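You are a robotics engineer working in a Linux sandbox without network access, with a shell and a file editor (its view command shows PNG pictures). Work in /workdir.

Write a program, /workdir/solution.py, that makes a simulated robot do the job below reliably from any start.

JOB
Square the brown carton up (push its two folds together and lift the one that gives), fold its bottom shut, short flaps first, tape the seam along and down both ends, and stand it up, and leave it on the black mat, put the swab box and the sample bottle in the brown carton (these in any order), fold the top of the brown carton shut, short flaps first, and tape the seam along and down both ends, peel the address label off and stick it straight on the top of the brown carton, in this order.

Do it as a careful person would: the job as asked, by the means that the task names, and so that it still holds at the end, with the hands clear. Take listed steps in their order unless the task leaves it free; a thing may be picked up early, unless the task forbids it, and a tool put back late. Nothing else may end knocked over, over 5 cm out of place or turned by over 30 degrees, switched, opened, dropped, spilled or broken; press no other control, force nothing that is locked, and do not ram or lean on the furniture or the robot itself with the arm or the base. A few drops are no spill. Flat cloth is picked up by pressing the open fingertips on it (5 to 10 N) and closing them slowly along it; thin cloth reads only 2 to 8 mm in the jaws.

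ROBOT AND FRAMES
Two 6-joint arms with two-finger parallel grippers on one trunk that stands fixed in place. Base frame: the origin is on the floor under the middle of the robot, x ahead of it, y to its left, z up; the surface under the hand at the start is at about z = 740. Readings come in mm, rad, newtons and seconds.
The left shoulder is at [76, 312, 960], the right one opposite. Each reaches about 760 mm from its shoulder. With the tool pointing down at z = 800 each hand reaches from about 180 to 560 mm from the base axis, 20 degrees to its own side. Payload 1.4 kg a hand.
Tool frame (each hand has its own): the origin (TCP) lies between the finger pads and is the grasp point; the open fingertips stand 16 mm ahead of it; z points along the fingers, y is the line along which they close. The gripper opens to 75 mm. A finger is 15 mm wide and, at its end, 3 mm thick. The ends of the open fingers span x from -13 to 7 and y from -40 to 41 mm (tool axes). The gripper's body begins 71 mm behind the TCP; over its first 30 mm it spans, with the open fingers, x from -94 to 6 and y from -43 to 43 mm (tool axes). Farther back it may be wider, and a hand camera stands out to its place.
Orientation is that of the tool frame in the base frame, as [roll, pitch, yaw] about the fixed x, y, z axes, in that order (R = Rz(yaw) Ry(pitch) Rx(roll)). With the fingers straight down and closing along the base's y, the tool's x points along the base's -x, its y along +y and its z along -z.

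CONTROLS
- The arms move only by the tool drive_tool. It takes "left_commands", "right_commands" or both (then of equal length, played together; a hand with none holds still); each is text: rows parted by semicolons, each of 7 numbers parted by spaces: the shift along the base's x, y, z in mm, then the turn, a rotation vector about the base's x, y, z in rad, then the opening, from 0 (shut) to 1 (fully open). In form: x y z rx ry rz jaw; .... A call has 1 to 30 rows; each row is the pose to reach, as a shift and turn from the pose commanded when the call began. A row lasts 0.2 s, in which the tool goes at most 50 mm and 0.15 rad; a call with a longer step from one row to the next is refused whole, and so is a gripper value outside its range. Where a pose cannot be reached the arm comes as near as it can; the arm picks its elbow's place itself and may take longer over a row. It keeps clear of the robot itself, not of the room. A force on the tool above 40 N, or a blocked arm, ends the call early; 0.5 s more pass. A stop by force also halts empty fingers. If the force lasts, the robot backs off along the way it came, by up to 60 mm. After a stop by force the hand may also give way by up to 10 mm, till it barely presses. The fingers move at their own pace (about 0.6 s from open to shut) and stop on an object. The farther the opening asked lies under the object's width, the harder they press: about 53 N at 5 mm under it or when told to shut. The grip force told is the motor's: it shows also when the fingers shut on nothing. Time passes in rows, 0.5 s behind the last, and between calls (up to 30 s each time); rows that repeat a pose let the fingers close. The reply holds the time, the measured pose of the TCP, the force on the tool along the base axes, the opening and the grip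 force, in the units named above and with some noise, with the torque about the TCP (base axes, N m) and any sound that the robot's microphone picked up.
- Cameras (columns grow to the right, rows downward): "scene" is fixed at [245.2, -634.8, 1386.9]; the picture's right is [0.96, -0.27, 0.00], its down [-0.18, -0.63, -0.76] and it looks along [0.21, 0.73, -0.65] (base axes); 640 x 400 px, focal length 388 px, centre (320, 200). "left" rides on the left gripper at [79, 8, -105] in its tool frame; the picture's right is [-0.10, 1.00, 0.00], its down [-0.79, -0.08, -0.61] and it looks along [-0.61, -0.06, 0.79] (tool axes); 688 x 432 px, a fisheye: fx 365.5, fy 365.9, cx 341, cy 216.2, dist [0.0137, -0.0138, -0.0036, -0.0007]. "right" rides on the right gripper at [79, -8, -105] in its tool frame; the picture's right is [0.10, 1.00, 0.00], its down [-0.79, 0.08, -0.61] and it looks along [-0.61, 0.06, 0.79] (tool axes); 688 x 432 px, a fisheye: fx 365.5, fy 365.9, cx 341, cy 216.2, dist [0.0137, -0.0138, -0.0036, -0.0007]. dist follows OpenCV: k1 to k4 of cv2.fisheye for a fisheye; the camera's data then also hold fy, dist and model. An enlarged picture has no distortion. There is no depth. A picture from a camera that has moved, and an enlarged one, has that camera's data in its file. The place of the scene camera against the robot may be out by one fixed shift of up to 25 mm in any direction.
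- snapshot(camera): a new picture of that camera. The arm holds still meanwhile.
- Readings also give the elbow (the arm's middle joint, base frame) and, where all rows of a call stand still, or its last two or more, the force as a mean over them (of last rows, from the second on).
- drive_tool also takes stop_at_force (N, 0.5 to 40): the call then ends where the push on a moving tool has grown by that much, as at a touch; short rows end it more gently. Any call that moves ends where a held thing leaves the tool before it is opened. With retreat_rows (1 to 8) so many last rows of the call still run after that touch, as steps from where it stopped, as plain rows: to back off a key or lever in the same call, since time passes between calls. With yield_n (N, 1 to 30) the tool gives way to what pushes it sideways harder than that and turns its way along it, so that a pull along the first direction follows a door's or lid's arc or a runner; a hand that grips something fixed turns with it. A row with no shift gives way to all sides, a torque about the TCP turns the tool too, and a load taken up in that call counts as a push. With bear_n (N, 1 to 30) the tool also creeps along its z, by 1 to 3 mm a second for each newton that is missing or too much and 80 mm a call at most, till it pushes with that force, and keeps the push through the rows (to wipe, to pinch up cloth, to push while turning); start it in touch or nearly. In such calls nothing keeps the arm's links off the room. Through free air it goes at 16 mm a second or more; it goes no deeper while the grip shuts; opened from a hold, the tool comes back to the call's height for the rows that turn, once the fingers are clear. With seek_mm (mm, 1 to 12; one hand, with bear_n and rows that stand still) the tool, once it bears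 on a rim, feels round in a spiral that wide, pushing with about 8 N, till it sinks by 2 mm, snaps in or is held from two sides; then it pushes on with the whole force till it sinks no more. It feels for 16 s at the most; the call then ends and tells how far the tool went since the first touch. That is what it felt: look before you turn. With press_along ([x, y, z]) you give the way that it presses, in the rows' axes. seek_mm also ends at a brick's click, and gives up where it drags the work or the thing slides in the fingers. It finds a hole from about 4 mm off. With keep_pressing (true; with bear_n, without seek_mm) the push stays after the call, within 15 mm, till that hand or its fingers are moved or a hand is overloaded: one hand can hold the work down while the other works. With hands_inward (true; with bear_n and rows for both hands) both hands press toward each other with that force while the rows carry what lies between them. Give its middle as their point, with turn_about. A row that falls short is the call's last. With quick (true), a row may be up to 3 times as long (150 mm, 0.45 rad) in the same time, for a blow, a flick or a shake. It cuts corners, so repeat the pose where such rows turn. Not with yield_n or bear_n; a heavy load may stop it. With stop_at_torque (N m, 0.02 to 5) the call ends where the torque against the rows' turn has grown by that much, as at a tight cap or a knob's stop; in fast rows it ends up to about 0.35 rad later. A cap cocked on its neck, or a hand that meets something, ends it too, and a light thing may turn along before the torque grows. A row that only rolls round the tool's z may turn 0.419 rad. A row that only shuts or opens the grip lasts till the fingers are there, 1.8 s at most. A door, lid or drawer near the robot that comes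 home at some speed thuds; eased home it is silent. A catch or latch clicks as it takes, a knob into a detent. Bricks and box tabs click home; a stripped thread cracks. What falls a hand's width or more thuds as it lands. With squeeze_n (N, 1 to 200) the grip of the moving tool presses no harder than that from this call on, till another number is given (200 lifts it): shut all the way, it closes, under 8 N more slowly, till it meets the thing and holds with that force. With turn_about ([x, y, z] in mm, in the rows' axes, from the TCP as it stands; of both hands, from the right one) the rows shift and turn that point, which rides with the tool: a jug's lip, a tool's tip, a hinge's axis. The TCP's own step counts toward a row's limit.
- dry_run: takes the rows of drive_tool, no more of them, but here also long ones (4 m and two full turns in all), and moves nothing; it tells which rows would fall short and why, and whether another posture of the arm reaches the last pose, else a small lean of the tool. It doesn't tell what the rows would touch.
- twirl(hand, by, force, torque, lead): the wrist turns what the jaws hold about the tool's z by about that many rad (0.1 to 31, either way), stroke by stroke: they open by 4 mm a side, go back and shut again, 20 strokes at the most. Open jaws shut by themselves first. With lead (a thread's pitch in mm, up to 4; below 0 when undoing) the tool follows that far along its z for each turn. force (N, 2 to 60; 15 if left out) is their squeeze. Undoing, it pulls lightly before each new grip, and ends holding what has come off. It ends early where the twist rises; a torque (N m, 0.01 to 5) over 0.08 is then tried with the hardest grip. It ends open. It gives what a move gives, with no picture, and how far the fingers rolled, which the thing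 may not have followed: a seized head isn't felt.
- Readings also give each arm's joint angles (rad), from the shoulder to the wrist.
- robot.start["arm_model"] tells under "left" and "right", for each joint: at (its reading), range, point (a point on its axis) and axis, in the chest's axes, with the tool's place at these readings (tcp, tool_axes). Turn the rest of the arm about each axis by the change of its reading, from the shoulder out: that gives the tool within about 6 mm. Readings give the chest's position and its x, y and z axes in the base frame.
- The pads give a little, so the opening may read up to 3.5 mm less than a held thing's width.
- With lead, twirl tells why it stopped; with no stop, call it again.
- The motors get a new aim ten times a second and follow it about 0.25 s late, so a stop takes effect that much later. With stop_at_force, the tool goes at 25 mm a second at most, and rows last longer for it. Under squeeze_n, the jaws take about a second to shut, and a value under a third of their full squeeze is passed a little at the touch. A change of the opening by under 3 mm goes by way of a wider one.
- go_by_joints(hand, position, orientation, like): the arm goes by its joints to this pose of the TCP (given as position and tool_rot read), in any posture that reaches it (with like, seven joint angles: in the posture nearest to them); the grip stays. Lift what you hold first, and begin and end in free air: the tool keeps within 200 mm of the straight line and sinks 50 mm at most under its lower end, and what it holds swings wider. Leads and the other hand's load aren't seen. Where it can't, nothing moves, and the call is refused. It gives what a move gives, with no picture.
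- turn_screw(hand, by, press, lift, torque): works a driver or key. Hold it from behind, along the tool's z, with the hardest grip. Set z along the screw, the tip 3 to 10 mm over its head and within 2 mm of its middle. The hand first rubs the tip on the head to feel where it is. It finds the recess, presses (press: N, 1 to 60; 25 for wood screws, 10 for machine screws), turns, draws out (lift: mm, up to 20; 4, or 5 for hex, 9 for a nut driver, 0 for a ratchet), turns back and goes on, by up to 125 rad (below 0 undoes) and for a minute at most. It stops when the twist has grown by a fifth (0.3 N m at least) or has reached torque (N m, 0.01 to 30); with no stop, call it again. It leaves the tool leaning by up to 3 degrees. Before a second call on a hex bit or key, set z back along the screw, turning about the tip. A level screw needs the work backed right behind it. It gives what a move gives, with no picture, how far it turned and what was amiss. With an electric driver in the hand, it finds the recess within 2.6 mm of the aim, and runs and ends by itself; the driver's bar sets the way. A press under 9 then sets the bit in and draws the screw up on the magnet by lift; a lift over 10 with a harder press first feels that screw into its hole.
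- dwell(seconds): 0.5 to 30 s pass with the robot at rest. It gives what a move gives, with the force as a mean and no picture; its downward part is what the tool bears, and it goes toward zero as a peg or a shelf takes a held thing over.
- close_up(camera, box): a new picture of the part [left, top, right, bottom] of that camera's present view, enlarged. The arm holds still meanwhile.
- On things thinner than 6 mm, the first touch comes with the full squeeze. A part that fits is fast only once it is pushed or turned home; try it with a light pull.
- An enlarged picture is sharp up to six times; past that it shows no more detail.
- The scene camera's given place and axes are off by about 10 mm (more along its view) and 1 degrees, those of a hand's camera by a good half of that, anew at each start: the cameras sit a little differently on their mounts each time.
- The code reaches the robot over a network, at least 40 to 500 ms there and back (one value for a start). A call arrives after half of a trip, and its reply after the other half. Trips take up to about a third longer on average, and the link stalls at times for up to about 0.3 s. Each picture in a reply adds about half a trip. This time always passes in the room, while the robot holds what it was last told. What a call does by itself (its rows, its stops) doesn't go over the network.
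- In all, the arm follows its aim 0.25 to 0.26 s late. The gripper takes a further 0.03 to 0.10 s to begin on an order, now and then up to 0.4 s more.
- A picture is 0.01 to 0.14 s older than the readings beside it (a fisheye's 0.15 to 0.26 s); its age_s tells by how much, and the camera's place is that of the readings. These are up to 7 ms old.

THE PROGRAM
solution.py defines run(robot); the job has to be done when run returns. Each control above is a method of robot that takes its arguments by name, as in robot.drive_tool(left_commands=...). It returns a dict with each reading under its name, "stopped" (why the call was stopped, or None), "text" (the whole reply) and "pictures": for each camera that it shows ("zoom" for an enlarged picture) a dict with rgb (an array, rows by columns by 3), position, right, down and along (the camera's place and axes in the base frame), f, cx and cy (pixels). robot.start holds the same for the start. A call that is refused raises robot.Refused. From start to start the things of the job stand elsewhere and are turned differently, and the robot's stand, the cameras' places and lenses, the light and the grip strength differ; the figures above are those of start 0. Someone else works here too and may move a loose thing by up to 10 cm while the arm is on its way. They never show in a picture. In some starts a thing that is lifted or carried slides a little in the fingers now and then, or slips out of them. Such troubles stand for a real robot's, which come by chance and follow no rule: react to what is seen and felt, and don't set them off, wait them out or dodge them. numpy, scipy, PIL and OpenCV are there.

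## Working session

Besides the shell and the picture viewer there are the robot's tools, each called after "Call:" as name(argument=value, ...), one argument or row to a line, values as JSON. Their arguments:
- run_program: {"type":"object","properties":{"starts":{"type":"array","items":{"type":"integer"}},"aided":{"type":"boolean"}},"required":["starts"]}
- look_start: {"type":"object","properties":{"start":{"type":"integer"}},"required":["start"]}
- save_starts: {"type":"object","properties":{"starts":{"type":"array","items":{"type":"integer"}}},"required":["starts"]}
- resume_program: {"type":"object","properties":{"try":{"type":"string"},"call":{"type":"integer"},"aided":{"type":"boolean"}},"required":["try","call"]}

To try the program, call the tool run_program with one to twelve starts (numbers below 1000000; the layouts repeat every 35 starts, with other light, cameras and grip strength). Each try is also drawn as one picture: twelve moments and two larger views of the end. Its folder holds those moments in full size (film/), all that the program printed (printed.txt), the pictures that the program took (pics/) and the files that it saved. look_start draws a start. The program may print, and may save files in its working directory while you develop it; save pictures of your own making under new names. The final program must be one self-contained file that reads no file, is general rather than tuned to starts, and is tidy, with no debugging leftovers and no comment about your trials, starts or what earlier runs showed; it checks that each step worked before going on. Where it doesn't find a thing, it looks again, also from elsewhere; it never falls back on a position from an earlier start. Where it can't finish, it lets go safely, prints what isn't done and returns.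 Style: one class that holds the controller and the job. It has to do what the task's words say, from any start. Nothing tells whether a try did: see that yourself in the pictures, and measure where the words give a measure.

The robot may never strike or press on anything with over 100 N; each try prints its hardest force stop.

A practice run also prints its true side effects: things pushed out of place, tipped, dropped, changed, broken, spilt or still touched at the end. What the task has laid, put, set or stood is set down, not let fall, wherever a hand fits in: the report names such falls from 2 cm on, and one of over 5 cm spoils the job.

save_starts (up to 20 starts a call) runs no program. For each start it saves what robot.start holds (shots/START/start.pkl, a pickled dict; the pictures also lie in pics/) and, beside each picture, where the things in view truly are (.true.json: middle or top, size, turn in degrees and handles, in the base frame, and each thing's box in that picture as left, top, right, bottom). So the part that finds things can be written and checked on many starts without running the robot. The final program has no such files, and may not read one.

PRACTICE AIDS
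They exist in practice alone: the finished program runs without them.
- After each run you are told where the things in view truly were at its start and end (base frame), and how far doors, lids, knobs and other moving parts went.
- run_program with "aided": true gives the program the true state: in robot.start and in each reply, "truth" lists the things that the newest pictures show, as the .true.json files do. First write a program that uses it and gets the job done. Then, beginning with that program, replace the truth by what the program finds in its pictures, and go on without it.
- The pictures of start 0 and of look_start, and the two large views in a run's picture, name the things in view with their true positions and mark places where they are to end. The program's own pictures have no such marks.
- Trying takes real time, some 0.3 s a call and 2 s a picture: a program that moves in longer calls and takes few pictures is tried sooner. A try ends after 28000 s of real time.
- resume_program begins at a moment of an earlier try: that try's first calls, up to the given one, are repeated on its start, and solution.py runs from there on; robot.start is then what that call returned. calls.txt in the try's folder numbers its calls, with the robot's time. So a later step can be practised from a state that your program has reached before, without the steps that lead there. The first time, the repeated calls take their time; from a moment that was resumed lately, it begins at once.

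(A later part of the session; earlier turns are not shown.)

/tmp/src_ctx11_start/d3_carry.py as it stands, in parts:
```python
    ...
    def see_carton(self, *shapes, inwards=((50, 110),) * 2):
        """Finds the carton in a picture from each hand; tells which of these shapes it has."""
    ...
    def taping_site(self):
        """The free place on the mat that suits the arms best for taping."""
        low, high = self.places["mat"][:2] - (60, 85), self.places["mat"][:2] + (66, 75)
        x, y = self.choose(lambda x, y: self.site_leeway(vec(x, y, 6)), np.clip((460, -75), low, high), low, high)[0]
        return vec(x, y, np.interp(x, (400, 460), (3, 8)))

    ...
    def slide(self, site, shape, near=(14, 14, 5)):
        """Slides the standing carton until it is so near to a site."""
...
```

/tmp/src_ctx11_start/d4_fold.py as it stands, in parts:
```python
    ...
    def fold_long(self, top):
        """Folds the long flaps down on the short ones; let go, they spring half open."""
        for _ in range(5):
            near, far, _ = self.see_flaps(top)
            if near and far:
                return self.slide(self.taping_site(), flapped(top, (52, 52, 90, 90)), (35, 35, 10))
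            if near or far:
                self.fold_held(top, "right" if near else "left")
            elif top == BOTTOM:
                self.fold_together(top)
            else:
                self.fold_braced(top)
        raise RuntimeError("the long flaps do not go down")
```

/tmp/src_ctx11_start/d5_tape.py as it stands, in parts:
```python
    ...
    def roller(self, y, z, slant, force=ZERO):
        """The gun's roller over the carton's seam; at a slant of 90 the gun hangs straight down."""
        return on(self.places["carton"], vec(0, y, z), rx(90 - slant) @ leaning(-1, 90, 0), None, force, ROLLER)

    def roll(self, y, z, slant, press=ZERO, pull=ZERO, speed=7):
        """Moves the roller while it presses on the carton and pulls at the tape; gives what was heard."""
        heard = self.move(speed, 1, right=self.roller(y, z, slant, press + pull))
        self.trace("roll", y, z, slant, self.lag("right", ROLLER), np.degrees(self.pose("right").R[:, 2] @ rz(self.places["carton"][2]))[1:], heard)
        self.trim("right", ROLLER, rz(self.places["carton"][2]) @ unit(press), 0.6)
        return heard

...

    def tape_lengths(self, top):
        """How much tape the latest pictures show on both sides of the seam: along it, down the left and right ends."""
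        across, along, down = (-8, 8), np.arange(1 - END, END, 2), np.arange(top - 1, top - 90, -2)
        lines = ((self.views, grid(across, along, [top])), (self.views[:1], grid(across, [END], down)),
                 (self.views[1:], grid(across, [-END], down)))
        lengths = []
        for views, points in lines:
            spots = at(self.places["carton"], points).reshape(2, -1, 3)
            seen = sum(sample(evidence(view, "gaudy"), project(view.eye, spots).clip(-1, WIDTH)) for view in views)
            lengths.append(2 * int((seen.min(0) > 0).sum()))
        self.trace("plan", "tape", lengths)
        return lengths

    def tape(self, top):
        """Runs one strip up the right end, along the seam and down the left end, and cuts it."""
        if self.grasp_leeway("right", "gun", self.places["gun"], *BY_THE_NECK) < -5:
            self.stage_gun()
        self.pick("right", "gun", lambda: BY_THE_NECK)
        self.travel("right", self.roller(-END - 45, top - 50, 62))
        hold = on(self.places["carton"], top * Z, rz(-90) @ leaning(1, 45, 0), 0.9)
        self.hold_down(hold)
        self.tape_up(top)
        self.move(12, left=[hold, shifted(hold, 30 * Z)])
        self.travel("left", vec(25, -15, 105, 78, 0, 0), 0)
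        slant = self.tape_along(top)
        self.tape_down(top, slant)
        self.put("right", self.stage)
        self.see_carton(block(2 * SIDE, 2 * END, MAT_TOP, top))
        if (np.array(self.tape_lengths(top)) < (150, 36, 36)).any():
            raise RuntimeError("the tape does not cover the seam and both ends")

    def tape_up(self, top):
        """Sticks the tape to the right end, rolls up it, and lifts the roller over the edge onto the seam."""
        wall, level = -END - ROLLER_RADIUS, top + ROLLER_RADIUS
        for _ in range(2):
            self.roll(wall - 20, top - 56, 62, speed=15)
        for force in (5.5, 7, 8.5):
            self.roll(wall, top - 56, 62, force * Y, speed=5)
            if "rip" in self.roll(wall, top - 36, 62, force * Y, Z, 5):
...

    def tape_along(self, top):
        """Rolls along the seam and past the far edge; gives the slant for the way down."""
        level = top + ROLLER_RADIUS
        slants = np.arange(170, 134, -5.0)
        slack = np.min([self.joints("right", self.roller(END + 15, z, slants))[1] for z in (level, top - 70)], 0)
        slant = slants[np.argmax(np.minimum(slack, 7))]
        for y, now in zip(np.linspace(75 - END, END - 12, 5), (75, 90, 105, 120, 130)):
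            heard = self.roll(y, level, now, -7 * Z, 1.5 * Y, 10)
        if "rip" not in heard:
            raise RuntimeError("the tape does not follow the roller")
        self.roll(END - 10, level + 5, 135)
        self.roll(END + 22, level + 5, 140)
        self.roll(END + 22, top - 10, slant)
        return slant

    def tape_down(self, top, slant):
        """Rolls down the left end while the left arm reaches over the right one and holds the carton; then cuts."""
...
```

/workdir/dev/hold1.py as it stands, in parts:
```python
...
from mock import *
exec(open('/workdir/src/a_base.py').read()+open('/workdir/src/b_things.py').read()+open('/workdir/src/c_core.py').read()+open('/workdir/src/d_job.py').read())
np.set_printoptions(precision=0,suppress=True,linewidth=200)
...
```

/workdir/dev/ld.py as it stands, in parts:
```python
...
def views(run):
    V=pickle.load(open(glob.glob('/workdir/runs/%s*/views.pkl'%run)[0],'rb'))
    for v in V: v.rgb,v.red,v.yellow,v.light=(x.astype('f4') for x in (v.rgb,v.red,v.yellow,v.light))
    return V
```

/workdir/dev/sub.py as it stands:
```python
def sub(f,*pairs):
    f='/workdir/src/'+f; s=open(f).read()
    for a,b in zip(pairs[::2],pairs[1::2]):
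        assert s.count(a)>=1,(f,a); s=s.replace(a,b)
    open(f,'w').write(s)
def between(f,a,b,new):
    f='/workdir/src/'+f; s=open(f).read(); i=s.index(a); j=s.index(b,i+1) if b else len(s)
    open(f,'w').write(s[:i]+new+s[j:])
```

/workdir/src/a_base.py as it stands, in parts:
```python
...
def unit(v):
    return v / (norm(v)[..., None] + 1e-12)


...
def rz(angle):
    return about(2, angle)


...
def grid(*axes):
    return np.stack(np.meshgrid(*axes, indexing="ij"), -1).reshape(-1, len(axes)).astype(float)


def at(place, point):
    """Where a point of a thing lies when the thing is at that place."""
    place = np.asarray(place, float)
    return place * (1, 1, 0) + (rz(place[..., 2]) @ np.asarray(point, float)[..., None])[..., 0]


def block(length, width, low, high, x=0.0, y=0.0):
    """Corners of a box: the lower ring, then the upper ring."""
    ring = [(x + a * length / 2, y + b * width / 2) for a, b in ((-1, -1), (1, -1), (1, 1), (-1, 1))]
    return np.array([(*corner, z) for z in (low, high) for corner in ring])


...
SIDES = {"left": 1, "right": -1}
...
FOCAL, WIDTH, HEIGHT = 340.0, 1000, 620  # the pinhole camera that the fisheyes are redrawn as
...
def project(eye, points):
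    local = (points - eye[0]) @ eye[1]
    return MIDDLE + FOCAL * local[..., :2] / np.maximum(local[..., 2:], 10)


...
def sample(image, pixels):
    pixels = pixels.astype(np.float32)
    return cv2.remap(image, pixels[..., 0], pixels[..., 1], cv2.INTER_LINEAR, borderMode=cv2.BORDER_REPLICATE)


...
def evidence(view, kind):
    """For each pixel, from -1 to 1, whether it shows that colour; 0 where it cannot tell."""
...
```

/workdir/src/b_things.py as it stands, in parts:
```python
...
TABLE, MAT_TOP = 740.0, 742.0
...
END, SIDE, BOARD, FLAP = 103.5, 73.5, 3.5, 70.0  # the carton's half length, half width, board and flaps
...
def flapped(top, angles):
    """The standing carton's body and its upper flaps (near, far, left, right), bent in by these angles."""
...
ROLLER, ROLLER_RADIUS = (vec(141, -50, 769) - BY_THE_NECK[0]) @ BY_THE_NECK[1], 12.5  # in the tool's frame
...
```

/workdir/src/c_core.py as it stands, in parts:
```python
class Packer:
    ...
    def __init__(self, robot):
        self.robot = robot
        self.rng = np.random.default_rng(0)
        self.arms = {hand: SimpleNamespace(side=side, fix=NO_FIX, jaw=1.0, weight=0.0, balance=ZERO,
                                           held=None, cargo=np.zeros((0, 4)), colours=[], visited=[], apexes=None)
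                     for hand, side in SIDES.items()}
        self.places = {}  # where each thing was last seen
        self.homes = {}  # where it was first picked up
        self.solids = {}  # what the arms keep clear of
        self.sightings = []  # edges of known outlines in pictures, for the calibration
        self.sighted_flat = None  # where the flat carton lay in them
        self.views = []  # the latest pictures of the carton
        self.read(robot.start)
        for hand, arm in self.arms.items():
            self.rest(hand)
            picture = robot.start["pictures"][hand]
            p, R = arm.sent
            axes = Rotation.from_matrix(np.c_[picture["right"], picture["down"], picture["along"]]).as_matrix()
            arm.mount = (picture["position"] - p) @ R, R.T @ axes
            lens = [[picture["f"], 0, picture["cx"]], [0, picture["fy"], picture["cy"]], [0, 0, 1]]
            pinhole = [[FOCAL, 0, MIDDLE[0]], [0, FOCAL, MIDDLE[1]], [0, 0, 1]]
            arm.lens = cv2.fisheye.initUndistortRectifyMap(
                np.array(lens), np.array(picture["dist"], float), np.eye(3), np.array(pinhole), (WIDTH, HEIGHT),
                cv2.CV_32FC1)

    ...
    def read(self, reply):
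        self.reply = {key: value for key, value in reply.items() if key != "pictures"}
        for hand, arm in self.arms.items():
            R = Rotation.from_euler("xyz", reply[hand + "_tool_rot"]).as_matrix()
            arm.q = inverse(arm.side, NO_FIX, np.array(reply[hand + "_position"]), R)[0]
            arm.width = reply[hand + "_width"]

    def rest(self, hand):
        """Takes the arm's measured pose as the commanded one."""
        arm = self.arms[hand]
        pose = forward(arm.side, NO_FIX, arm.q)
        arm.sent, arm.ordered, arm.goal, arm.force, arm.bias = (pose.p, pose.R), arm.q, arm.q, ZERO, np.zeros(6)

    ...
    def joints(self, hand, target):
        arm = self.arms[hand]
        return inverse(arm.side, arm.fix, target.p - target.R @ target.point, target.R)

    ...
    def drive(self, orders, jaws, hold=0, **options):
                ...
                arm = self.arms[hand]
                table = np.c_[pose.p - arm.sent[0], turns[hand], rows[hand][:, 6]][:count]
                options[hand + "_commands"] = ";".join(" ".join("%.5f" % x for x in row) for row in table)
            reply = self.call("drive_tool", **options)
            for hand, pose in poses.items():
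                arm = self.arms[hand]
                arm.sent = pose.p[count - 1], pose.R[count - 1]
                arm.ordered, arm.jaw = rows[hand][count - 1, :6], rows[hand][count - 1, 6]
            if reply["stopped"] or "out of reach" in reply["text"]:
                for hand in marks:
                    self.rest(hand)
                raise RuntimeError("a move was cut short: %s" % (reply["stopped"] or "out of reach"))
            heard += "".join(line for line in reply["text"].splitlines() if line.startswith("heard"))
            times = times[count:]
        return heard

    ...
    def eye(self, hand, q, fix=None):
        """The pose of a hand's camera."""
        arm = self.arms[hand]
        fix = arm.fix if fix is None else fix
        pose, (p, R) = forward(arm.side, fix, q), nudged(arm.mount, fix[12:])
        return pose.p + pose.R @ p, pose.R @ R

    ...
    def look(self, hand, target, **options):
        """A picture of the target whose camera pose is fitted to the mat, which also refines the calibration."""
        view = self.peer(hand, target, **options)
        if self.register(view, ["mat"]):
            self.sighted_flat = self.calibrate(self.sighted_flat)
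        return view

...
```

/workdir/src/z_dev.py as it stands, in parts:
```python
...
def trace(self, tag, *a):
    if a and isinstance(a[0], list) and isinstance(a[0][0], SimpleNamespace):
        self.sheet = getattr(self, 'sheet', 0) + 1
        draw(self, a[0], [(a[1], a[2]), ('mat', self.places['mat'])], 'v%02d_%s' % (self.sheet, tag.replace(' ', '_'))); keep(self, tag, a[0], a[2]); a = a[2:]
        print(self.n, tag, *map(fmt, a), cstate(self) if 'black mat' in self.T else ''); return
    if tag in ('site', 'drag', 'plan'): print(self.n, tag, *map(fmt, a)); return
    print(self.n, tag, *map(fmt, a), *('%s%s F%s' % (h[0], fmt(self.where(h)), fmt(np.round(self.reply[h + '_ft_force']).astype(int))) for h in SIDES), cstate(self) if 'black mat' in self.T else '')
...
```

```bash
cd /workdir && python3 - <<'EOF'
exec(open('/workdir/dev/sub.py').read())
between('d5_tape.py','    def tape_lengths','    def tape(self','''    def tape_lengths(self, top):
        """How much tape the latest pictures show on both sides of the seam: along it, down the left and right ends."""
        place, across, down = self.places["carton"], (-7, 7), np.arange(top - 1, top - 44, -2)
        lengths = []
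        for normal, points in ((Z, grid(across, np.arange(1 - END, END, 2), [top])), (Y, grid(across, [END], down)),
                               (-Y, grid(across, [-END], down))):
            spots = at(place, points).reshape(2, -1, 3)
            taped = np.zeros(spots.shape[:2], bool)
            for view in self.views:
                if unit(view.eye[0] - spots[0, 0]) @ rz(place[2]) @ normal > 0.2:
                    taped |= sample(evidence(view, "gaudy"), project(view.eye, spots).clip(-1, WIDTH)) > 0
            lengths.append(2 * int(taped.all(0).sum()))
        self.trace("plan", "tape", lengths)
        return np.array(lengths)

    def check_tape(self, top):
        """Glare or a slanting view may hide the tape, so an end that shows too little is looked at again."""
        self.see_carton(block(2 * SIDE, 2 * END, MAT_TOP, top))
        for again in (True, True, False):
            short = self.tape_lengths(top) < (170, 30, 30)
            if not short.any():
                return
            for (hand, side), missing in zip(SIDES.items(), short[0] | short[1:]):
                if again and missing:
                    self.views.append(self.look(hand, at(self.places["carton"], (0, side * END, top - 20)), novelty=25,
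                                                distance=(230, 380), steep=(30, 55), inward=(55, 115)))
        raise RuntimeError("the tape does not cover the seam and both ends")

    def taping_reach(self, top):
        """The gun's slant for the left end, and the least slack that the right arm has on its whole way."""
        slants = np.arange(170, 134, -5.0)
        slack = np.min([self.joints("right", self.roller(END + y, top + z, slants))[1]
                        for y, z in ((15, 12), (15, -70), (28, -45))], 0)
        ends = (-END - 45, top - 50, 62), (-END - 12, top - 56, 62), (END + 22, top + 18, 140), (END + 57, top + 60, 110)
        return (slants[np.argmax(np.minimum(slack, 7))],
                min(slack.max(), *(self.joints("right", self.roller(*end))[1] for end in ends)))

''')
sub('d5_tape.py','''        self.see_carton(block(2 * SIDE, 2 * END, MAT_TOP, top))
        if (np.array(self.tape_lengths(top)) < (150, 36, 36)).any():
            raise RuntimeError("the tape does not cover the seam and both ends")
''','''        self.check_tape(top)
''','''        slant = self.tape_along(top)
        self.tape_down(top, slant)
''','''        slant = self.taping_reach(top)[0]
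        self.tape_along(top, slant)
        self.tape_down(top, slant)
''','''    def tape_along(self, top):
        """Rolls along the seam and past the far edge; gives the slant for the way down."""
        level = top + ROLLER_RADIUS
        slants = np.arange(170, 134, -5.0)
        slack = np.min([self.joints("right", self.roller(END + 15, z, slants))[1] for z in (level, top - 70)], 0)
        slant = slants[np.argmax(np.minimum(slack, 7))]
''','''    def tape_along(self, top, slant):
        """Rolls along the seam and past the far edge, and slants the gun for the way down."""
        level = top + ROLLER_RADIUS
''','''        self.roll(END + 22, top - 10, slant)
        return slant
''','''        self.roll(END + 22, top - 10, slant)
''')
sub('d4_fold.py','''                return self.slide(self.taping_site(), flapped(top, (52, 52, 90, 90)), (35, 35, 10))
''','''                tolerance = (45, 45, 12) if self.taping_reach(top)[1] > 1 else (14, 14, 5)
                return self.slide(self.taping_site(), flapped(top, (52, 52, 90, 90)), tolerance)
''')
sub('d3_carry.py','np.interp(x, (400, 460), (3, 8)))','np.interp(x, (400, 460), (3, 8)) + np.interp(y, (-60, -35), (0, 3)))')
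sub('c_core.py','''        self.views = []  # the latest pictures of the carton
''','''        self.views = []  # the latest pictures of the carton
        self.stage = None  # where the gun lies between its uses
''','''            if reply["stopped"] or "out of reach" in reply["text"]:
                for hand in marks:
                    self.rest(hand)
''','''            if reply["stopped"] or "out of reach" in reply["text"]:
                for hand in marks:
                    self.rest(hand)
                    if "(%s hand): the held thing left" % hand in reply["text"]:
                        self.arms[hand].width = 0
''')
EOF
grep -n 'stage' src/d*.py | grep -v stages | head -20; ./res -
```

```text
src/d2_pick.py:88:    def plan_stage(self, grips):
src/d2_pick.py:117:    def stage_gun(self):
src/d2_pick.py:120:        self.stage = self.plan_stage([self.arms["right"].held[1:], BY_THE_NECK])
src/d2_pick.py:121:        self.put("right", self.stage)
src/d5_tape.py:62:            self.stage_gun()
src/d5_tape.py:73:        self.put("right", self.stage)
src/d9_work.py:21:                ("lay the tape gun ready", self.stage_gun),
2165 solution.py
```

```bash
cd /workdir && python3 - <<'EOF'
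exec(open('/workdir/dev/sub.py').read())
sub('c_core.py','''                    if "(%s hand): the held thing left" % hand in reply["text"]:
                        self.arms[hand].width = 0
''','')
EOF
./res -
```

```text
2163 solution.py
```

Call:
run_program(
  starts=[1,5,8,2],
  aided=true,
)

```text
start 1: the program ran to its end; ended at 914 s after 445 calls; force stops 0; side effects: none; picture: runs/083_start1/film.png
truly, at the start (base frame, mm): brown carton middle [370.0, -5.0, 744.0], turned -90.0 degrees; black mat top [435.0, -50.0, 742.0], turned -90.0 degrees; swab box middle [481.0, 223.0, 760.0], turned -66.0 degrees; brown carton inside top [325.0, -5.0, 815.0], turned -90.0 degrees; sample bottle middle [388.0, 245.0, 777.0], turned 81.0 degrees; address label middle [606.0, 228.0, 815.0], turned -96.0 degrees; brown carton back bottom flap middle [283.0, -145.0, 753.0], turned to 0.0 degrees (shut 90.0, open 0.0); brown carton front bottom flap middle [283.0, -5.0, 744.0], turned to 0.0 degrees (shut 90.0, open 0.0); brown carton left bottom flap middle [287.0, 25.0, 750.0], turned to 0.0 degrees (shut 90.0, open 0.0); brown carton right bottom flap middle [287.0, -175.0, 746.0], turned to -0.0 degrees (shut 90.0, open 0.0); brown carton left wall middle [370.0, 25.0, 750.0], turned to 2.0 degrees (shut 90.0, open 0.0); brown carton back wall middle [370.0, -145.0, 753.0], turned to 178.0 degrees (shut 90.0, open 0.0); brown carton right wall middle [370.0, -175.0, 746.0], turned to 2.0 degrees (shut 90.0, open 0.0); brown carton left top flap middle [452.0, 25.0, 750.0], turned to 0.0 degrees (shut 90.0, open 0.0); brown carton back top flap middle [456.0, -145.0, 753.0], turned to 0.0 degrees (shut 90.0, open 0.0); brown carton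 front top flap middle [456.0, -5.0, 744.0], turned to 0.0 degrees (shut 90.0, open 0.0)
truly, at the end (base frame, mm): brown carton middle [513.0, -50.0, 794.0], turned -86.0 degrees; address label middle [441.0, -59.0, 847.0], turned -177.0 degrees; brown carton right top flap middle [445.0, -123.0, 840.0], turned to 91.3 degrees (shut 90.0, open 0.0); brown carton right wall middle [448.0, -158.0, 794.0], turned to 88.3 degrees (shut 90.0, open 0.0); red tape gun middle [470.0, -351.0, 769.0], turned 13.0 degrees; brown carton back top flap middle [405.0, -61.0, 845.0], turned to 90.4 degrees (shut 90.0, open 0.0); green tea towel middle [408.0, -526.0, 757.0]; brown carton back wall middle [370.0, -64.0, 794.0], turned to 91.7 degrees (shut 90.0, open 0.0); brown carton front top flap middle [477.0, -52.0, 845.0], turned to 90.3 degrees (shut 90.0, open 0.0); brown carton left wall middle [434.0, 45.0, 794.0], turned to 88.3 degrees (shut 90.0, open 0.0); brown carton left top flap middle [437.0, 9.0, 841.0], turned to 90.3 degrees (shut 90.0, open 0.0)
truly, parts that move: brown carton back bottom flap turns from 90 (shut) to 0 (open) degrees: 0 at the start, 0 to 90.3 on the way, 90 at the end; brown carton front bottom flap turns from 90 (shut) to 0 (open) degrees: 0 at the start, 0 to 90.4 on the way, 90 at the end; brown carton left bottom flap turns from 90 (shut) to 0 (open) degrees: 0 at the start, 0 to 149.8 on the way, 89.7 at the end; brown carton right bottom flap turns from 90 (shut) to 0 (open) degrees: -0 at the start, -0 to 150.4 on the way, 89.7 at the end; brown carton left wall turns from 90 (shut) to 0 (open) degrees: 2 at the start, 2 to 135 on the way, 88.3 at the end; brown carton back wall turns from 90 (shut) to 0 (open) degrees: 178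 at the start, 45 to 178 on the way, 91.7 at the end; brown carton right wall turns from 90 (shut) to 0 (open) degrees: 2 at the start, 2 to 135 on the way, 88.3 at the end; brown carton left top flap turns from 90 (shut) to 0 (open) degrees: 0 at the start, -0.5 to 136.4 on the way, 90.3 at the end

start 5: the program ran to its end; ended at 1338 s after 612 calls; force stops 0; side effects: none; picture: runs/083_start5/film.png
truly, at the start (base frame, mm): brown carton middle [456.0, -28.0, 744.0], turned -64.0 degrees; black mat top [435.0, -50.0, 742.0], turned -90.0 degrees; swab box middle [492.0, 224.0, 760.0], turned 73.0 degrees; brown carton inside top [416.0, -48.0, 815.0], turned -64.0 degrees; sample bottle middle [385.0, 213.0, 777.0], turned 8.0 degrees; address label middle [581.0, 230.0, 815.0], turned -93.0 degrees; brown carton left bottom flap middle [369.0, -38.0, 750.0], turned to 0.0 degrees (shut 90.0, open 0.0); brown carton front bottom flap middle [378.0, -67.0, 744.0], turned to 0.0 degrees (shut 90.0, open 0.0); brown carton left wall middle [442.0, -2.0, 750.0], turned to 2.0 degrees (shut 90.0, open 0.0); brown carton back bottom flap middle [441.0, -192.0, 753.0], turned to 0.0 degrees (shut 90.0, open 0.0); brown carton back wall middle [518.0, -154.0, 753.0], turned to 178.0 degrees (shut 90.0, open 0.0); brown carton left top flap middle [516.0, 35.0, 750.0], turned to 0.0 degrees (shut 90.0, open 0.0); brown carton front top flap middle [533.0, 10.0, 744.0], turned to 0.0 degrees (shut 90.0, open 0.0); brown carton back top flap middle [595.0, -115.0, 753.0], turned to 0.0 degrees (shut 90.0, open 0.0); red tape gun middle [481.0, -343.0, 769.0], turned 12.0 degrees
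truly, at the end (base frame, mm): brown carton middle [519.0, -54.0, 794.0], turned -86.0 degrees; address label middle [446.0, -64.0, 847.0], turned -175.0 degrees; brown carton right top flap middle [450.0, -128.0, 841.0], turned to 90.7 degrees (shut 90.0, open 0.0); brown carton right wall middle [454.0, -164.0, 794.0], turned to 87.2 degrees (shut 90.0, open 0.0); brown carton back top flap middle [412.0, -68.0, 845.0], turned to 90.3 degrees (shut 90.0, open 0.0); red tape gun middle [478.0, -342.0, 769.0], turned 13.0 degrees; green tea towel middle [408.0, -526.0, 757.0]; brown carton back wall middle [376.0, -70.0, 794.0], turned to 92.8 degrees (shut 90.0, open 0.0); brown carton front top flap middle [483.0, -57.0, 845.0], turned to 90.3 degrees (shut 90.0, open 0.0); brown carton left wall middle [441.0, 40.0, 794.0], turned to 87.2 degrees (shut 90.0, open 0.0); brown carton left top flap middle [445.0, 4.0, 841.0], turned to 90.0 degrees (shut 90.0, open 0.0); label feeder middle [607.0, 228.0, 777.0], turned -93.0 degrees
truly, parts that move: brown carton left bottom flap turns from 90 (shut) to 0 (open) degrees: 0 at the start, 0 to 149.6 on the way, 89.7 at the end; brown carton front bottom flap turns from 90 (shut) to 0 (open) degrees: 0 at the start, -1.4 to 90.4 on the way, 90 at the end; brown carton left wall turns from 90 (shut) to 0 (open) degrees: 2 at the start, 2 to 135 on the way, 87.2 at the end; brown carton back bottom flap turns from 90 (shut) to 0 (open) degrees: 0 at the start, -1.5 to 90.4 on the way, 90 at the end; brown carton back wall turns from 90 (shut) to 0 (open) degrees: 178 at the start, 45 to 178 on the way, 92.8 at the end; brown carton left top flap turns from 90 (shut) to 0 (open) degrees: 0 at the start, -0.4 to 136.4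 on the way, 90 at the end; brown carton front top flap turns from 90 (shut) to 0 (open) degrees: 0 at the start, -0.7 to 90.4 on the way, 90.3 at the end; brown carton back top flap turns from 90 (shut) to 0 (open) degrees: 0 at the start, 0 to 90.4 on the way, 90.3 at the end

start 8: the program ran to its end; ended at 585 s after 322 calls; force stops 4, the hardest at 47 N; side effects: none; picture: runs/083_start8/film.png
truly, at the start (base frame, mm): brown carton middle [430.0, 70.0, 744.0], turned -90.0 degrees; black mat top [435.0, 0.0, 742.0], turned -90.0 degrees; swab box middle [503.0, 287.0, 760.0], turned 88.0 degrees; brown carton inside top [385.0, 70.0, 815.0], turned -90.0 degrees; sample bottle middle [363.0, 324.0, 777.0], turned 83.0 degrees; address label middle [590.0, 275.0, 815.0], turned -90.0 degrees; brown carton back bottom flap middle [344.0, -70.0, 753.0], turned to 0.0 degrees (shut 90.0, open 0.0); brown carton right bottom flap middle [348.0, -100.0, 746.0], turned to -0.0 degrees (shut 90.0, open 0.0); brown carton front bottom flap middle [344.0, 70.0, 744.0], turned to 0.0 degrees (shut 90.0, open 0.0); brown carton left bottom flap middle [348.0, 100.0, 750.0], turned to 0.0 degrees (shut 90.0, open 0.0); brown carton back wall middle [430.0, -70.0, 753.0], turned to 178.0 degrees (shut 90.0, open 0.0); brown carton right wall middle [430.0, -100.0, 746.0], turned to 2.0 degrees (shut 90.0, open 0.0); brown carton left wall middle [430.0, 100.0, 750.0], turned to 2.0 degrees (shut 90.0, open 0.0); brown carton back top flap middle [516.0, -70.0, 753.0], turned to 0.0 degrees (shut 90.0, open 0.0); brown carton front top flap middle [516.0, 70.0, 744.0], turned to 0.0 degrees (shut 90.0, open 0.0); brown carton left top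 flap middle [512.0, 100.0, 750.0], turned to 0.0 degrees (shut 90.0, open 0.0)
truly, at the end (base frame, mm): brown carton middle [389.0, -88.0, 863.0], turned -86.0 degrees; black mat top [435.0, 0.0, 742.0], turned -90.0 degrees; swab box middle [459.0, 285.0, 760.0], turned 96.0 degrees; brown carton inside top [461.0, -84.0, 908.0], turned -86.0 degrees; sample bottle middle [363.0, 324.0, 777.0], turned 83.0 degrees; address label middle [590.0, 275.0, 815.0], turned -90.0 degrees; brown carton right wall middle [467.0, -189.0, 863.0], turned to 87.2 degrees (shut 90.0, open 0.0); brown carton right bottom flap middle [467.0, -153.0, 910.0], turned to 90.4 degrees (shut 90.0, open 0.0); brown carton front bottom flap middle [418.0, -87.0, 936.0], turned to 53.1 degrees (shut 90.0, open 0.0); green tea towel middle [408.0, -476.0, 757.0]; brown carton right top flap middle [467.0, -188.0, 781.0], turned to 0.9 degrees (shut 90.0, open 0.0); brown carton front top flap middle [389.0, -88.0, 777.0], turned to 0.4 degrees (shut 90.0, open 0.0); brown carton back bottom flap middle [505.0, -88.0, 936.0], turned to 52.3 degrees (shut 90.0, open 0.0); brown carton left bottom flap middle [455.0, -21.0, 910.0], turned to 89.6 degrees (shut 90.0, open 0.0); red tape gun middle [561.0, -333.0, 769.0], turned 89.0 degrees; brown carton left wall middle [455.0, 15.0, 863.0], turned to 87.2 degrees (shut 90.0, open 0.0)
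truly, parts that move: brown carton back bottom flap turns from 90 (shut) to 0 (open) degrees: 0 at the start, 0 to 90.2 on the way, 52.3 at the end; brown carton right bottom flap turns from 90 (shut) to 0 (open) degrees: -0 at the start, -0 to 151.2 on the way, 90.4 at the end; brown carton front bottom flap turns from 90 (shut) to 0 (open) degrees: 0 at the start, 0 to 90.4 on the way, 53.1 at the end; brown carton left bottom flap turns from 90 (shut) to 0 (open) degrees: 0 at the start, 0 to 149.9 on the way, 89.6 at the end; brown carton back wall turns from 90 (shut) to 0 (open) degrees: 178 at the start, 45 to 178 on the way, 92.8 at the end; brown carton right wall turns from 90 (shut) to 0 (open) degrees: 2 at the start, 2 to 135 on the way, 87.2 at the end; brown carton left wall turns from 90 (shut) to 0 (open) degrees: 2 at the start, 2 to 135 on the way, 87.2 at the end; brown carton back top flap turns from 90 (shut) to 0 (open) degrees: 0 at the start, 0 to 4.3 on the way, 0.4 at the end

start 2: the program ran to its end; ended at 676 s after 366 calls; force stops 0; side effects: none; picture: runs/083_start2/film.png
truly, at the start (base frame, mm): black mat top [485.0, 0.0, 742.0], turned -90.0 degrees; swab box middle [448.0, 270.0, 760.0], turned -179.0 degrees; brown carton inside top [435.0, 70.0, 815.0], turned -90.0 degrees; sample bottle middle [358.0, 228.0, 777.0], turned -94.0 degrees; address label middle [640.0, 275.0, 815.0], turned -90.0 degrees; brown carton back bottom flap middle [394.0, -70.0, 753.0], turned to 0.0 degrees (shut 90.0, open 0.0); brown carton front bottom flap middle [394.0, 70.0, 744.0], turned to 0.0 degrees (shut 90.0, open 0.0); brown carton left bottom flap middle [398.0, 100.0, 750.0], turned to 0.0 degrees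 (shut 90.0, open 0.0); brown carton back wall middle [480.0, -70.0, 753.0], turned to 178.0 degrees (shut 90.0, open 0.0); brown carton right wall middle [480.0, -100.0, 746.0], turned to 2.0 degrees (shut 90.0, open 0.0); brown carton left wall middle [480.0, 100.0, 750.0], turned to 2.0 degrees (shut 90.0, open 0.0); brown carton back top flap middle [566.0, -70.0, 753.0], turned to 0.0 degrees (shut 90.0, open 0.0); brown carton front top flap middle [566.0, 70.0, 744.0], turned to 0.0 degrees (shut 90.0, open 0.0); brown carton left top flap middle [562.0, 100.0, 750.0], turned to 0.0 degrees (shut 90.0, open 0.0); red tape gun middle [514.0, -296.0, 769.0], turned 10.0 degrees; label feeder middle [666.0, 275.0, 777.0], turned -90.0 degrees
truly, at the end (base frame, mm): brown carton middle [403.0, -69.0, 863.0], turned -85.0 degrees; swab box middle [448.0, 270.0, 760.0], turned -179.0 degrees; brown carton inside top [474.0, -62.0, 908.0], turned -85.0 degrees; sample bottle middle [358.0, 228.0, 777.0], turned -94.0 degrees; address label middle [640.0, 275.0, 815.0], turned -90.0 degrees; brown carton right wall middle [484.0, -165.0, 863.0], turned to 88.5 degrees (shut 90.0, open 0.0); brown carton right bottom flap middle [481.0, -130.0, 910.0], turned to 90.1 degrees (shut 90.0, open 0.0); brown carton front bottom flap middle [431.0, -66.0, 936.0], turned to 52.6 degrees (shut 90.0, open 0.0); green tea towel middle [458.0, -476.0, 757.0]; brown carton right top flap middle [484.0, -165.0, 781.0], turned to 0.0 degrees (shut 90.0, open 0.0); brown carton front top flap middle [403.0, -69.0, 777.0], turned to -0.1 degrees (shut 90.0, open 0.0); brown carton left wall middle [465.0, 38.0, 863.0], turned to 88.5 degrees (shut 90.0, open 0.0); red tape gun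 middle [521.0, -298.0, 769.0], turned 10.0 degrees; brown carton back bottom flap middle [518.0, -62.0, 936.0], turned to 52.6 degrees (shut 90.0, open 0.0); brown carton left bottom flap middle [468.0, 2.0, 910.0], turned to 90.5 degrees (shut 90.0, open 0.0); brown carton left top flap middle [465.0, 37.0, 781.0], turned to 1.3 degrees (shut 90.0, open 0.0)
truly, parts that move: brown carton back bottom flap turns from 90 (shut) to 0 (open) degrees: 0 at the start, 0 to 90.3 on the way, 52.6 at the end; brown carton front bottom flap turns from 90 (shut) to 0 (open) degrees: 0 at the start, 0 to 90.3 on the way, 52.6 at the end; brown carton left bottom flap turns from 90 (shut) to 0 (open) degrees: 0 at the start, 0 to 151.3 on the way, 90.5 at the end; brown carton back wall turns from 90 (shut) to 0 (open) degrees: 178 at the start, 45 to 178 on the way, 91.5 at the end; brown carton right wall turns from 90 (shut) to 0 (open) degrees: 2 at the start, 2 to 135 on the way, 88.5 at the end; brown carton left wall turns from 90 (shut) to 0 (open) degrees: 2 at the start, 2 to 135 on the way, 88.5 at the end; brown carton back top flap turns from 90 (shut) to 0 (open) degrees: 0 at the start, -1.1 to 4.7 on the way, 1.8 at the end; brown carton front top flap turns from 90 (shut) to 0 (open) degrees: 0 at the start, -3.1 to 0.9 on the way, -0.1 at the end
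```

```bash
cd /workdir; G='TROUBLE|END|Not done|^   \[|tape \(|^mat|DONE' W=200 ./logs | grep -v 'heard: snap' | sed -E 's/DONE ([0-9]+) .* call ([0-9]+) time.*/D\1:\2/' | awk '/^D[0-9]+:/{printf "%s ",$0;next}{print}'
```

```text
== 083_start1
D0:24 mat(2.7 7 0.6) flat(1.9 -3 0.6) apex (-6 -10 -1.3 -11) (-20 -9 -16 -7) gun(5 1.4 1.1) box(2.8 0.1 -0.6) bottle(3 1.8 -0.0) label(2.6 -0.1 0.9)
D1:24 D2:52 D3:68 D4:83 D5:99 179 plan tape (204 44 42)
D6:179 183 plan tape (204 44 44)
206 plan tape (0 0 0)
D7:206 D8:227 D9:247 D10:262 D11:283 384 plan tape (204 44 44)
D12:384 D13:384 D14:401 D15:441 END calls 445 cpu 57 time 914.2 troubles 0
== 083_start2
D0:24 mat(-12 -1.4 0.2) flat(2.3 -2.0 0.6) apex (-1.3 0.2 -1.7 -1.1) (1.6 7 0.5 7) gun(3 0.1 0.4) box(4 0.4 0.6) bottle(3 -0.2 0.0) label(5 1.2 0.9)
D1:24 D2:70 D3:85 D4:100 D5:116 TROUBLE pick<tape<close RuntimeError('the gun cannot be gripped')
TROUBLE pick<tape<close RuntimeError('the gun cannot be gripped')
TROUBLE pick<tape<close RuntimeError('the gun cannot be gripped')
TROUBLE pick<tape<close RuntimeError('the gun cannot be gripped')
   [362] right hand out of reach, approached as far as the arm can: row 1 (row 1: the arm can't take that pose from this posture; short by 0.0 mm and 0.052 rad) (10 -22 118 74 0.1 -0.3) (-2.4 44 93 37
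TROUBLE drive<grip<release<put<return_gun<give_up RuntimeError('a move was cut short: out of reach')
Not done: fold and tape the long bottom flaps; stand the carton up; put the swab box in; put the sample bottle in; slide the carton back; fold the short top flaps; fold and tape the long top flaps; le
END calls 366 cpu 56 time 675.9 troubles 5
== 083_start5
D0:23 mat(-3 0.3 0.4) flat(4 -4 1.3) apex (-4 -5 11 -7) (4 1.3 8 2.1) gun(1.2 1.4 1.1) box(6 0.3 -0.3) bottle(6 1.1 -0.0) label(4 -0.0 0.2)
D1:38 TROUBLE align_flat<square RuntimeError('the flat carton does not come to a place where it can be opened')
D2:219 D3:234 D4:249 D5:266 349 plan tape (202 44 44)
D6:349 353 plan tape (202 42 44)
375 plan tape (0 0 0)
D7:375 D8:397 D9:416 D10:431 D11:449 551 plan tape (202 42 44)
D12:551 D13:551 D14:568 D15:608 END calls 612 cpu 94 time 1338.1 troubles 1
== 083_start8
D0:24 mat(-4 9 1.5) flat(-1.1 -4 0.3) apex (-4 -8 -2.0 -9) (6 5 -4 4) gun(-1.6 -1.7 0.5) box(2.1 0.2 -0.3) bottle(1.1 3 -0.0) label(1.3 -0.4 -0.1)
   [34] stopped in row 2 (left hand): the force on the tool passed its limit at 43 N (the readings are from after the stop); the commanded pose is now the measured one (3 45 80 56 0.2 -84) (-10 -22 11
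TROUBLE drive<move<_dmove<reach<pick<fetch RuntimeError('a move was cut short: stopped in row 2 (left hand): the force on the tool passed its limit at 43 N (the readings are from after the stop
D1:58 D2:134 D3:151 D4:168 D5:184 TROUBLE tape_up<tape<close RuntimeError('the tape does not stick')
   [242] stopped in row 2 (right hand): the force on the tool passed its limit at 45 N (the readings are from after the stop); the commanded pose is now the measured one (10 -22 119 73 -0.2 0.7) (-12 
TROUBLE drive<move<_dmove<put<put_away RuntimeError('a move was cut short: stopped in row 2 (right hand): the force on the tool passed its limit at 45 N (the readings are from after the sto
   [251] stopped in row 2 (right hand): the force on the tool passed its limit at 47 N (the readings are from after the stop); the commanded pose is now the measured one (10 -22 118 74 -0.1 0.0) (-12 
TROUBLE drive<move<_dmove<put<put_away RuntimeError('a move was cut short: stopped in row 2 (right hand): the force on the tool passed its limit at 47 N (the readings are from after the sto
   [260] stopped in row 2 (right hand): the force on the tool passed its limit at 47 N (the readings are from after the stop); the commanded pose is now the measured one (10 -22 118 74 -0.1 0.1) (-12 
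TROUBLE drive<move<_dmove<put<put_away RuntimeError('a move was cut short: stopped in row 2 (right hand): the force on the tool passed its limit at 47 N (the readings are from after the sto
   [291] stopped in row 6 (right hand): the held thing left the tool; the commanded pose is now the measured one (11 -22 118 74 -0.5 0.4) (-12 74 30 77 -4 79) (11 -22 118 74 -0.5 0.4) (-20 49 52 54 2.
TROUBLE drive<travel<tape<close RuntimeError('a move was cut short: stopped in row 6 (right hand): the held thing left the tool; the commanded pose is now the measured one')
TROUBLE pick<stage_gun<tape<close RuntimeError('there is no room to grip the gun')
TROUBLE pick<stage_gun<tape<close RuntimeError('there is no room to grip the gun')
TROUBLE pick<return_gun<give_up RuntimeError('there is no room to grip the gun')
Not done: fold and tape the long bottom flaps; stand the carton up; put the swab box in; put the sample bottle in; slide the carton back; fold the short top flaps; fold and tape the long top flaps; le
END calls 322 cpu 50 time 585.0 troubles 9
```

View /workdir/runs/083_start1/film.png

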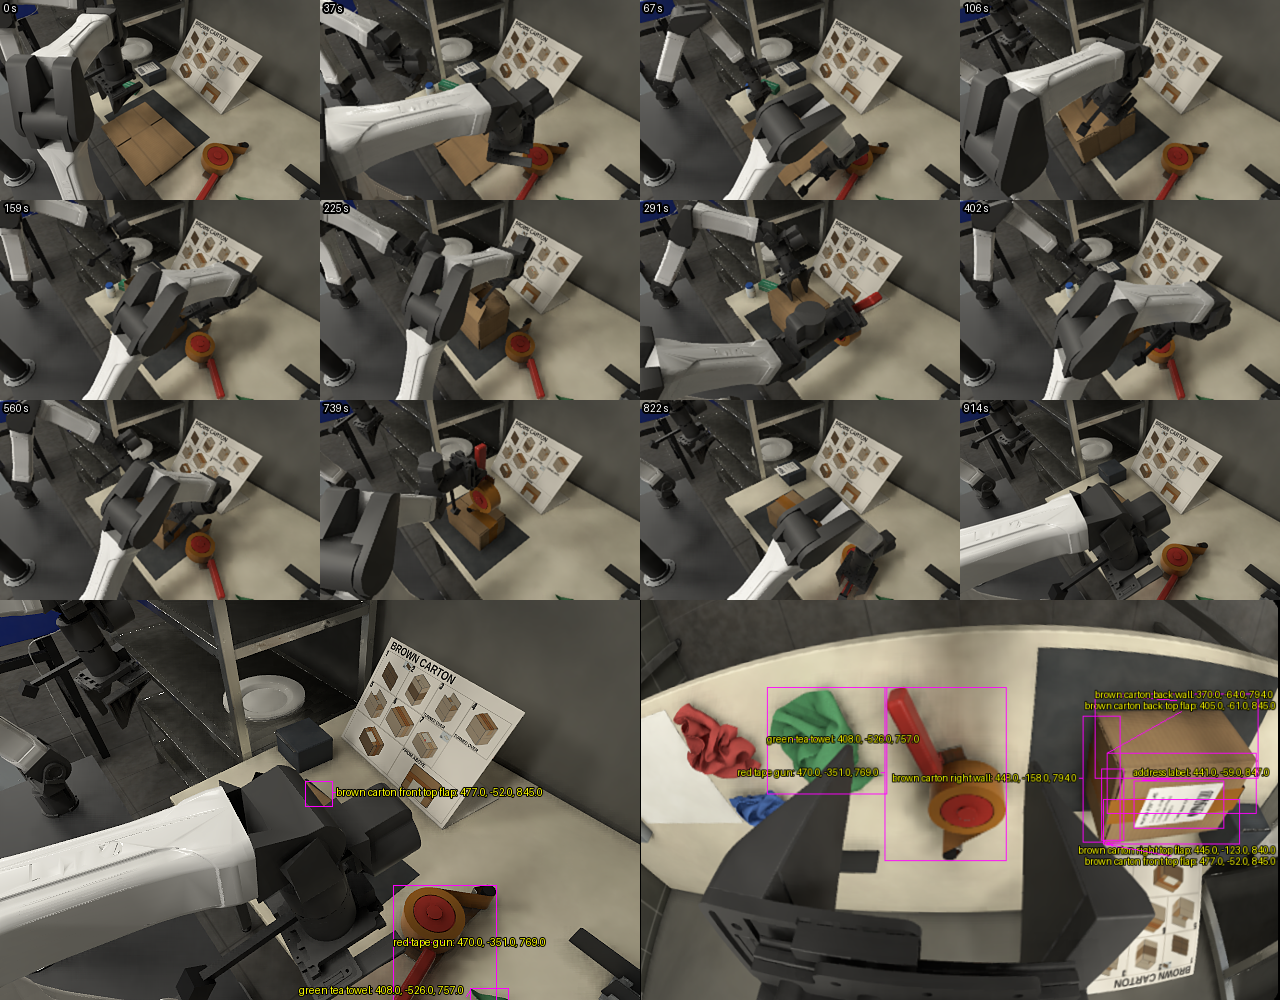

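```bash
cd /workdir; cl() { sed -E 's/[BFLR][B][=~](89|90|91|52|53) ?//g; s/ t90//; s/LW.[0-9]+ ?//' | cut -c1-${1:-180}; }; sed -n '/DONE 2/,/DONE 3/p' runs/083_start2/log.txt | cl; sed -n '/DONE 5/,$p' runs/083_start2/log.txt | grep -v ' fold ' | cl | sed -n '6,24p'; echo; sed -n '/DONE 2/,/DONE 3/p' runs/083_start8/log.txt | cl; sed -n '/DONE 5/,$p' runs/083_start8/log.txt | grep -v ' fold ' | cl 200 | sed -n '6,60p'
```

```text
DONE 2 square the carton up call 70 time 133.7
73 locate gun (503 -298 11) (-3 -0.5 0.2) 1.0 0.7 C=[413  15 744] y-110 t0 
75 locate gun (503 -298 11) (-0.4 -0.6 0.4) 1.0 0.8 C=[413  15 744] y-110 t0 
78 grip gun 22 46 l(213 323 977) F(0 0 1) r(433 -329 751) F(0 0 2) C=[413  15 744] y-110 t0 
79 plan ((383 -295 51) 11) ((383 -260 -43) 11)
85 put gun (383 -260 -43) l(213 323 977) F(1 0 0) r(316 -221 820) F(0 1 -2) C=[413  15 744] y-110 t0 
DONE 3 lay the tape gun ready call 85 time 158.9
147 locate gun (387 -257 -42) (3 3 1.5) 1.0 0.5 C=[392 -69 863] y-85 
150 locate gun (388 -259 -42) (1.4 -1.9 -0.2) 1.0 0.2 C=[392 -69 863] y-85 
150 locate gun (388 -259 -42) (1.4 -1.9 -0.2) 1.0 0.2 C=[392 -69 863] y-85 
152 locate gun (389 -257 -42) (2.4 0.2 -0.4) 1.0 0.5 C=[392 -69 863] y-85 
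154 locate gun (388 -257 -42) (-1.5 0.3 0.5) 1.0 0.4 C=[392 -69 863] y-85 
156 locate gun (388 -259 -42) (0.3 -1.9 -0.3) 1.0 0.2 C=[392 -69 863] y-85 
156 locate gun (388 -259 -42) (0.4 -2.0 -0.4) 1.0 0.2 C=[392 -69 863] y-85 
158 locate gun (390 -258 -43) (1.8 -0.9 -1.4) 1.0 0.7 C=[392 -69 863] y-85 
160 locate gun (388 -258 -42) (-1.1 -0.2 1.1) 1.0 0.4 C=[392 -69 863] y-85 
162 locate gun (389 -257 -42) (0.3 0.3 0.2) 1.0 0.2 C=[392 -69 863] y-85 
162 locate gun (389 -257 -42) (0.4 0.3 0.1) 1.0 0.2 C=[392 -69 863] y-85 
164 locate gun (388 -255 -42) (-0.4 2.6 -0.4) 0.9 0.2 C=[392 -69 863] y-85 
164 locate gun (388 -255 -42) (-0.4 2.7 -0.5) 0.9 0.2 C=[392 -69 863] y-85 
166 locate gun (390 -257 -43) (1.6 0.2 -0.8) 1.0 0.7 C=[392 -69 863] y-85 
168 locate gun (388 -257 -42) (-2.1 0.6 1.0) 1.0 0.4 C=[392 -69 863] y-85 
170 locate gun (388 -257 -41) (0.2 0.2 0.3) 1.0 0.2 C=[392 -69 863] y-85 
170 locate gun (388 -257 -42) (0.2 0.3 0.3) 1.0 0.2 C=[392 -69 863] y-85 
172 locate gun (390 -257 -43) (1.6 -0.1 -1.0) 1.0 0.8 C=[392 -70 863] y-85 
174 locate gun (388 -256 -42) (-2.0 0.7 1.1) 1.0 0.4 C=[392 -70 863] y-85 

DONE 2 square the carton up call 134 time 232.9
137 locate gun (469 -286 12) (2.8 2.0 -0.1) 1.0 0.8 C=[398  44 744] y-102 t0 
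140 locate gun (469 -286 12) (0.0 -0.2 0.4) 1.0 0.8 C=[398  44 744] y-102 t0 
144 grip gun 22 45 l(217 332 977) F(2 0 0) r(398 -319 749) F(-1 0 0) C=[398  44 744] y-102 t0 
145 plan ((561 -309 86) 19) ((356 -247 -42) 17)
151 put gun (561 -309 86) l(217 332 977) F(0 0 0) r(561 -385 816) F(5 -1 -1) C=[398  44 744] y-102 t0 
DONE 3 lay the tape gun ready call 151 time 263.9
214 locate gun (563 -307 87) (1.7 2.1 1.3) 1.0 0.7 C=[398 -76 863] y-87 
216 locate gun (563 -306 87) (-0.2 0.4 -0.4) 1.0 0.8 C=[398 -76 863] y-87 
219 grip gun 22 19 l(215 332 976) F(1 1 1) r(577 -358 749) F(3 0 1) C=[398 -76 863] y-87 
225 hold (-2.4 -1.9 4) l(472 -73 912) F(2 -1 20) r(511 -339 1017) F(2 1 -5) C=[397 -76 863] y-87 BB=87 
226 roll -136 860 62 (4 -3 -0.7) (0.2 -0.8)  l(472 -73 912) F(1 0 21) r(509 -326 1012) F(0 0 -3) C=[397 -76 863] y-87 BB=87 
227 roll -136 860 62 (2.3 -1.2 1.3) (0.0 -0.9)  l(472 -73 912) F(1 0 21) r(510 -328 1010) F(-2 0 -3) C=[397 -76 863] y-87 BB=87 
228 roll -116 860 62 (-1.5 -7 -5) (-0.4 -0.8)  l(472 -73 912) F(0 0 22) r(512 -308 1012) F(3 -6 -4) C=[397 -76 863] y-87 BB=87 
229 roll -116 880 62 (-1.7 -8 -4) (-0.5 -0.4)  l(472 -73 912) F(1 0 20) r(511 -309 1030) F(1 -5 -7) C=[397 -76 863] y-87 BB=87 
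230 roll -116 860 62 (-0.4 -9 -5) (-0.7 -0.3)  l(472 -73 912) F(1 0 20) r(509 -309 1010) F(1 -6 -2) C=[397 -76 863] y-87 BB=87 
231 roll -116 880 62 (1.6 -9 -1.7) (-0.5 -0.5)  l(472 -73 912) F(0 0 20) r(508 -310 1025) F(0 -5 -7) C=[397 -76 863] y-87 BB=87 
232 roll -116 860 62 (0.8 -14 -5) (-0.4 -0.2)  l(472 -72 912) F(0 -1 19) r(508 -306 1007) F(-1 -6 -1) C=[397 -76 863] y-86 BB=88 
233 roll -116 880 62 (1.9 -15 -0.1) (-0.3 -0.5)  l(472 -72 912) F(0 0 19) r(508 -305 1022) F(0 -6 -8) C=[397 -76 863] y-86 BB=88 
TROUBLE tape_up<tape<close RuntimeError('the tape does not stick')
   [242] stopped in row 2 (right hand): the force on the tool passed its limit at 45 N (the readings are from after the stop); the commanded pose is now the measured one (10 -22 119 73 -0.2 0.7) (-12 
TROUBLE drive<move<_dmove<put<put_away RuntimeError('a move was cut short: stopped in row 2 (right hand): the force on the tool passed its limit at 45 N (the readings are from after the sto
   [251] stopped in row 2 (right hand): the force on the tool passed its limit at 47 N (the readings are from after the stop); the commanded pose is now the measured one (10 -22 118 74 -0.1 0.0) (-12 
TROUBLE drive<move<_dmove<put<put_away RuntimeError('a move was cut short: stopped in row 2 (right hand): the force on the tool passed its limit at 47 N (the readings are from after the sto
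   [260] stopped in row 2 (right hand): the force on the tool passed its limit at 47 N (the readings are from after the stop); the commanded pose is now the measured one (10 -22 118 74 -0.1 0.1) (-12 
TROUBLE drive<move<_dmove<put<put_away RuntimeError('a move was cut short: stopped in row 2 (right hand): the force on the tool passed its limit at 47 N (the readings are from after the sto
266 see (463 -25 10) 4 (444 486 546 538 598 590) (0.9 0.8) C=[391 -35 863] y-82 
266 plan (460 -73 8) (25 10) 50
272 carry 5 l(450 85 816) F(-2 8 0) r(483 -119 815) F(3 -7 0) C=[390 -26 863] y-82 
273 carry 8 l(456 31 816) F(-2 8 1) r(473 -175 819) F(-2 -6 -1) C=[388 -75 866] y-86 
274 carry 9 l(456 31 815) F(0 7 2) r(472 -175 817) F(0 -6 1) C=[388 -76 865] y-86 
275 carry None l(448 56 857) F(-1 0 0) r(475 -204 859) F(0 0 -1) C=[387 -78 863] y-86 
279 see (460 -74 5) 0 (650) (0.9 0.8) C=[388 -78 863] y-86 
282 locate gun (558 -306 91) (-5 0.0 5) 1.0 0.8 C=[388 -78 863] y-86 
285 locate gun (557 -307 91) (-0.5 -0.6 -0.2) 1.0 0.8 C=[388 -78 863] y-86 
289 grip gun 22 12 l(215 331 977) F(0 -1 0) r(576 -357 750) F(1 0 0) C=[388 -78 863] y-86 
   [291] stopped in row 6 (right hand): the held thing left the tool; the commanded pose is now the measured one (11 -22 118 74 -0.5 0.4) (-12 74 30 77 -4 79) (11 -22 118 74 -0.5 0.4) (-20 49 52 54 2.
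TROUBLE drive<travel<tape<close RuntimeError('a move was cut short: stopped in row 6 (right hand): the held thing left the tool; the commanded pose is now the measured one')
302 see (460 -76 4) 4 (479 519 582 581 647 630) (1.0 0.8) C=[388 -78 863] y-86 
TROUBLE pick<stage_gun<tape<close RuntimeError('there is no room to grip the gun')
312 see (460 -75 5) 4 (473 515 585 567 635 609) (1.0 0.9) C=[388 -77 863] y-86 
TROUBLE pick<stage_gun<tape<close RuntimeError('there is no room to grip the gun')
TROUBLE pick<return_gun<give_up RuntimeError('there is no room to grip the gun')
END calls 322 cpu 50 time 585.0 troubles 9
```

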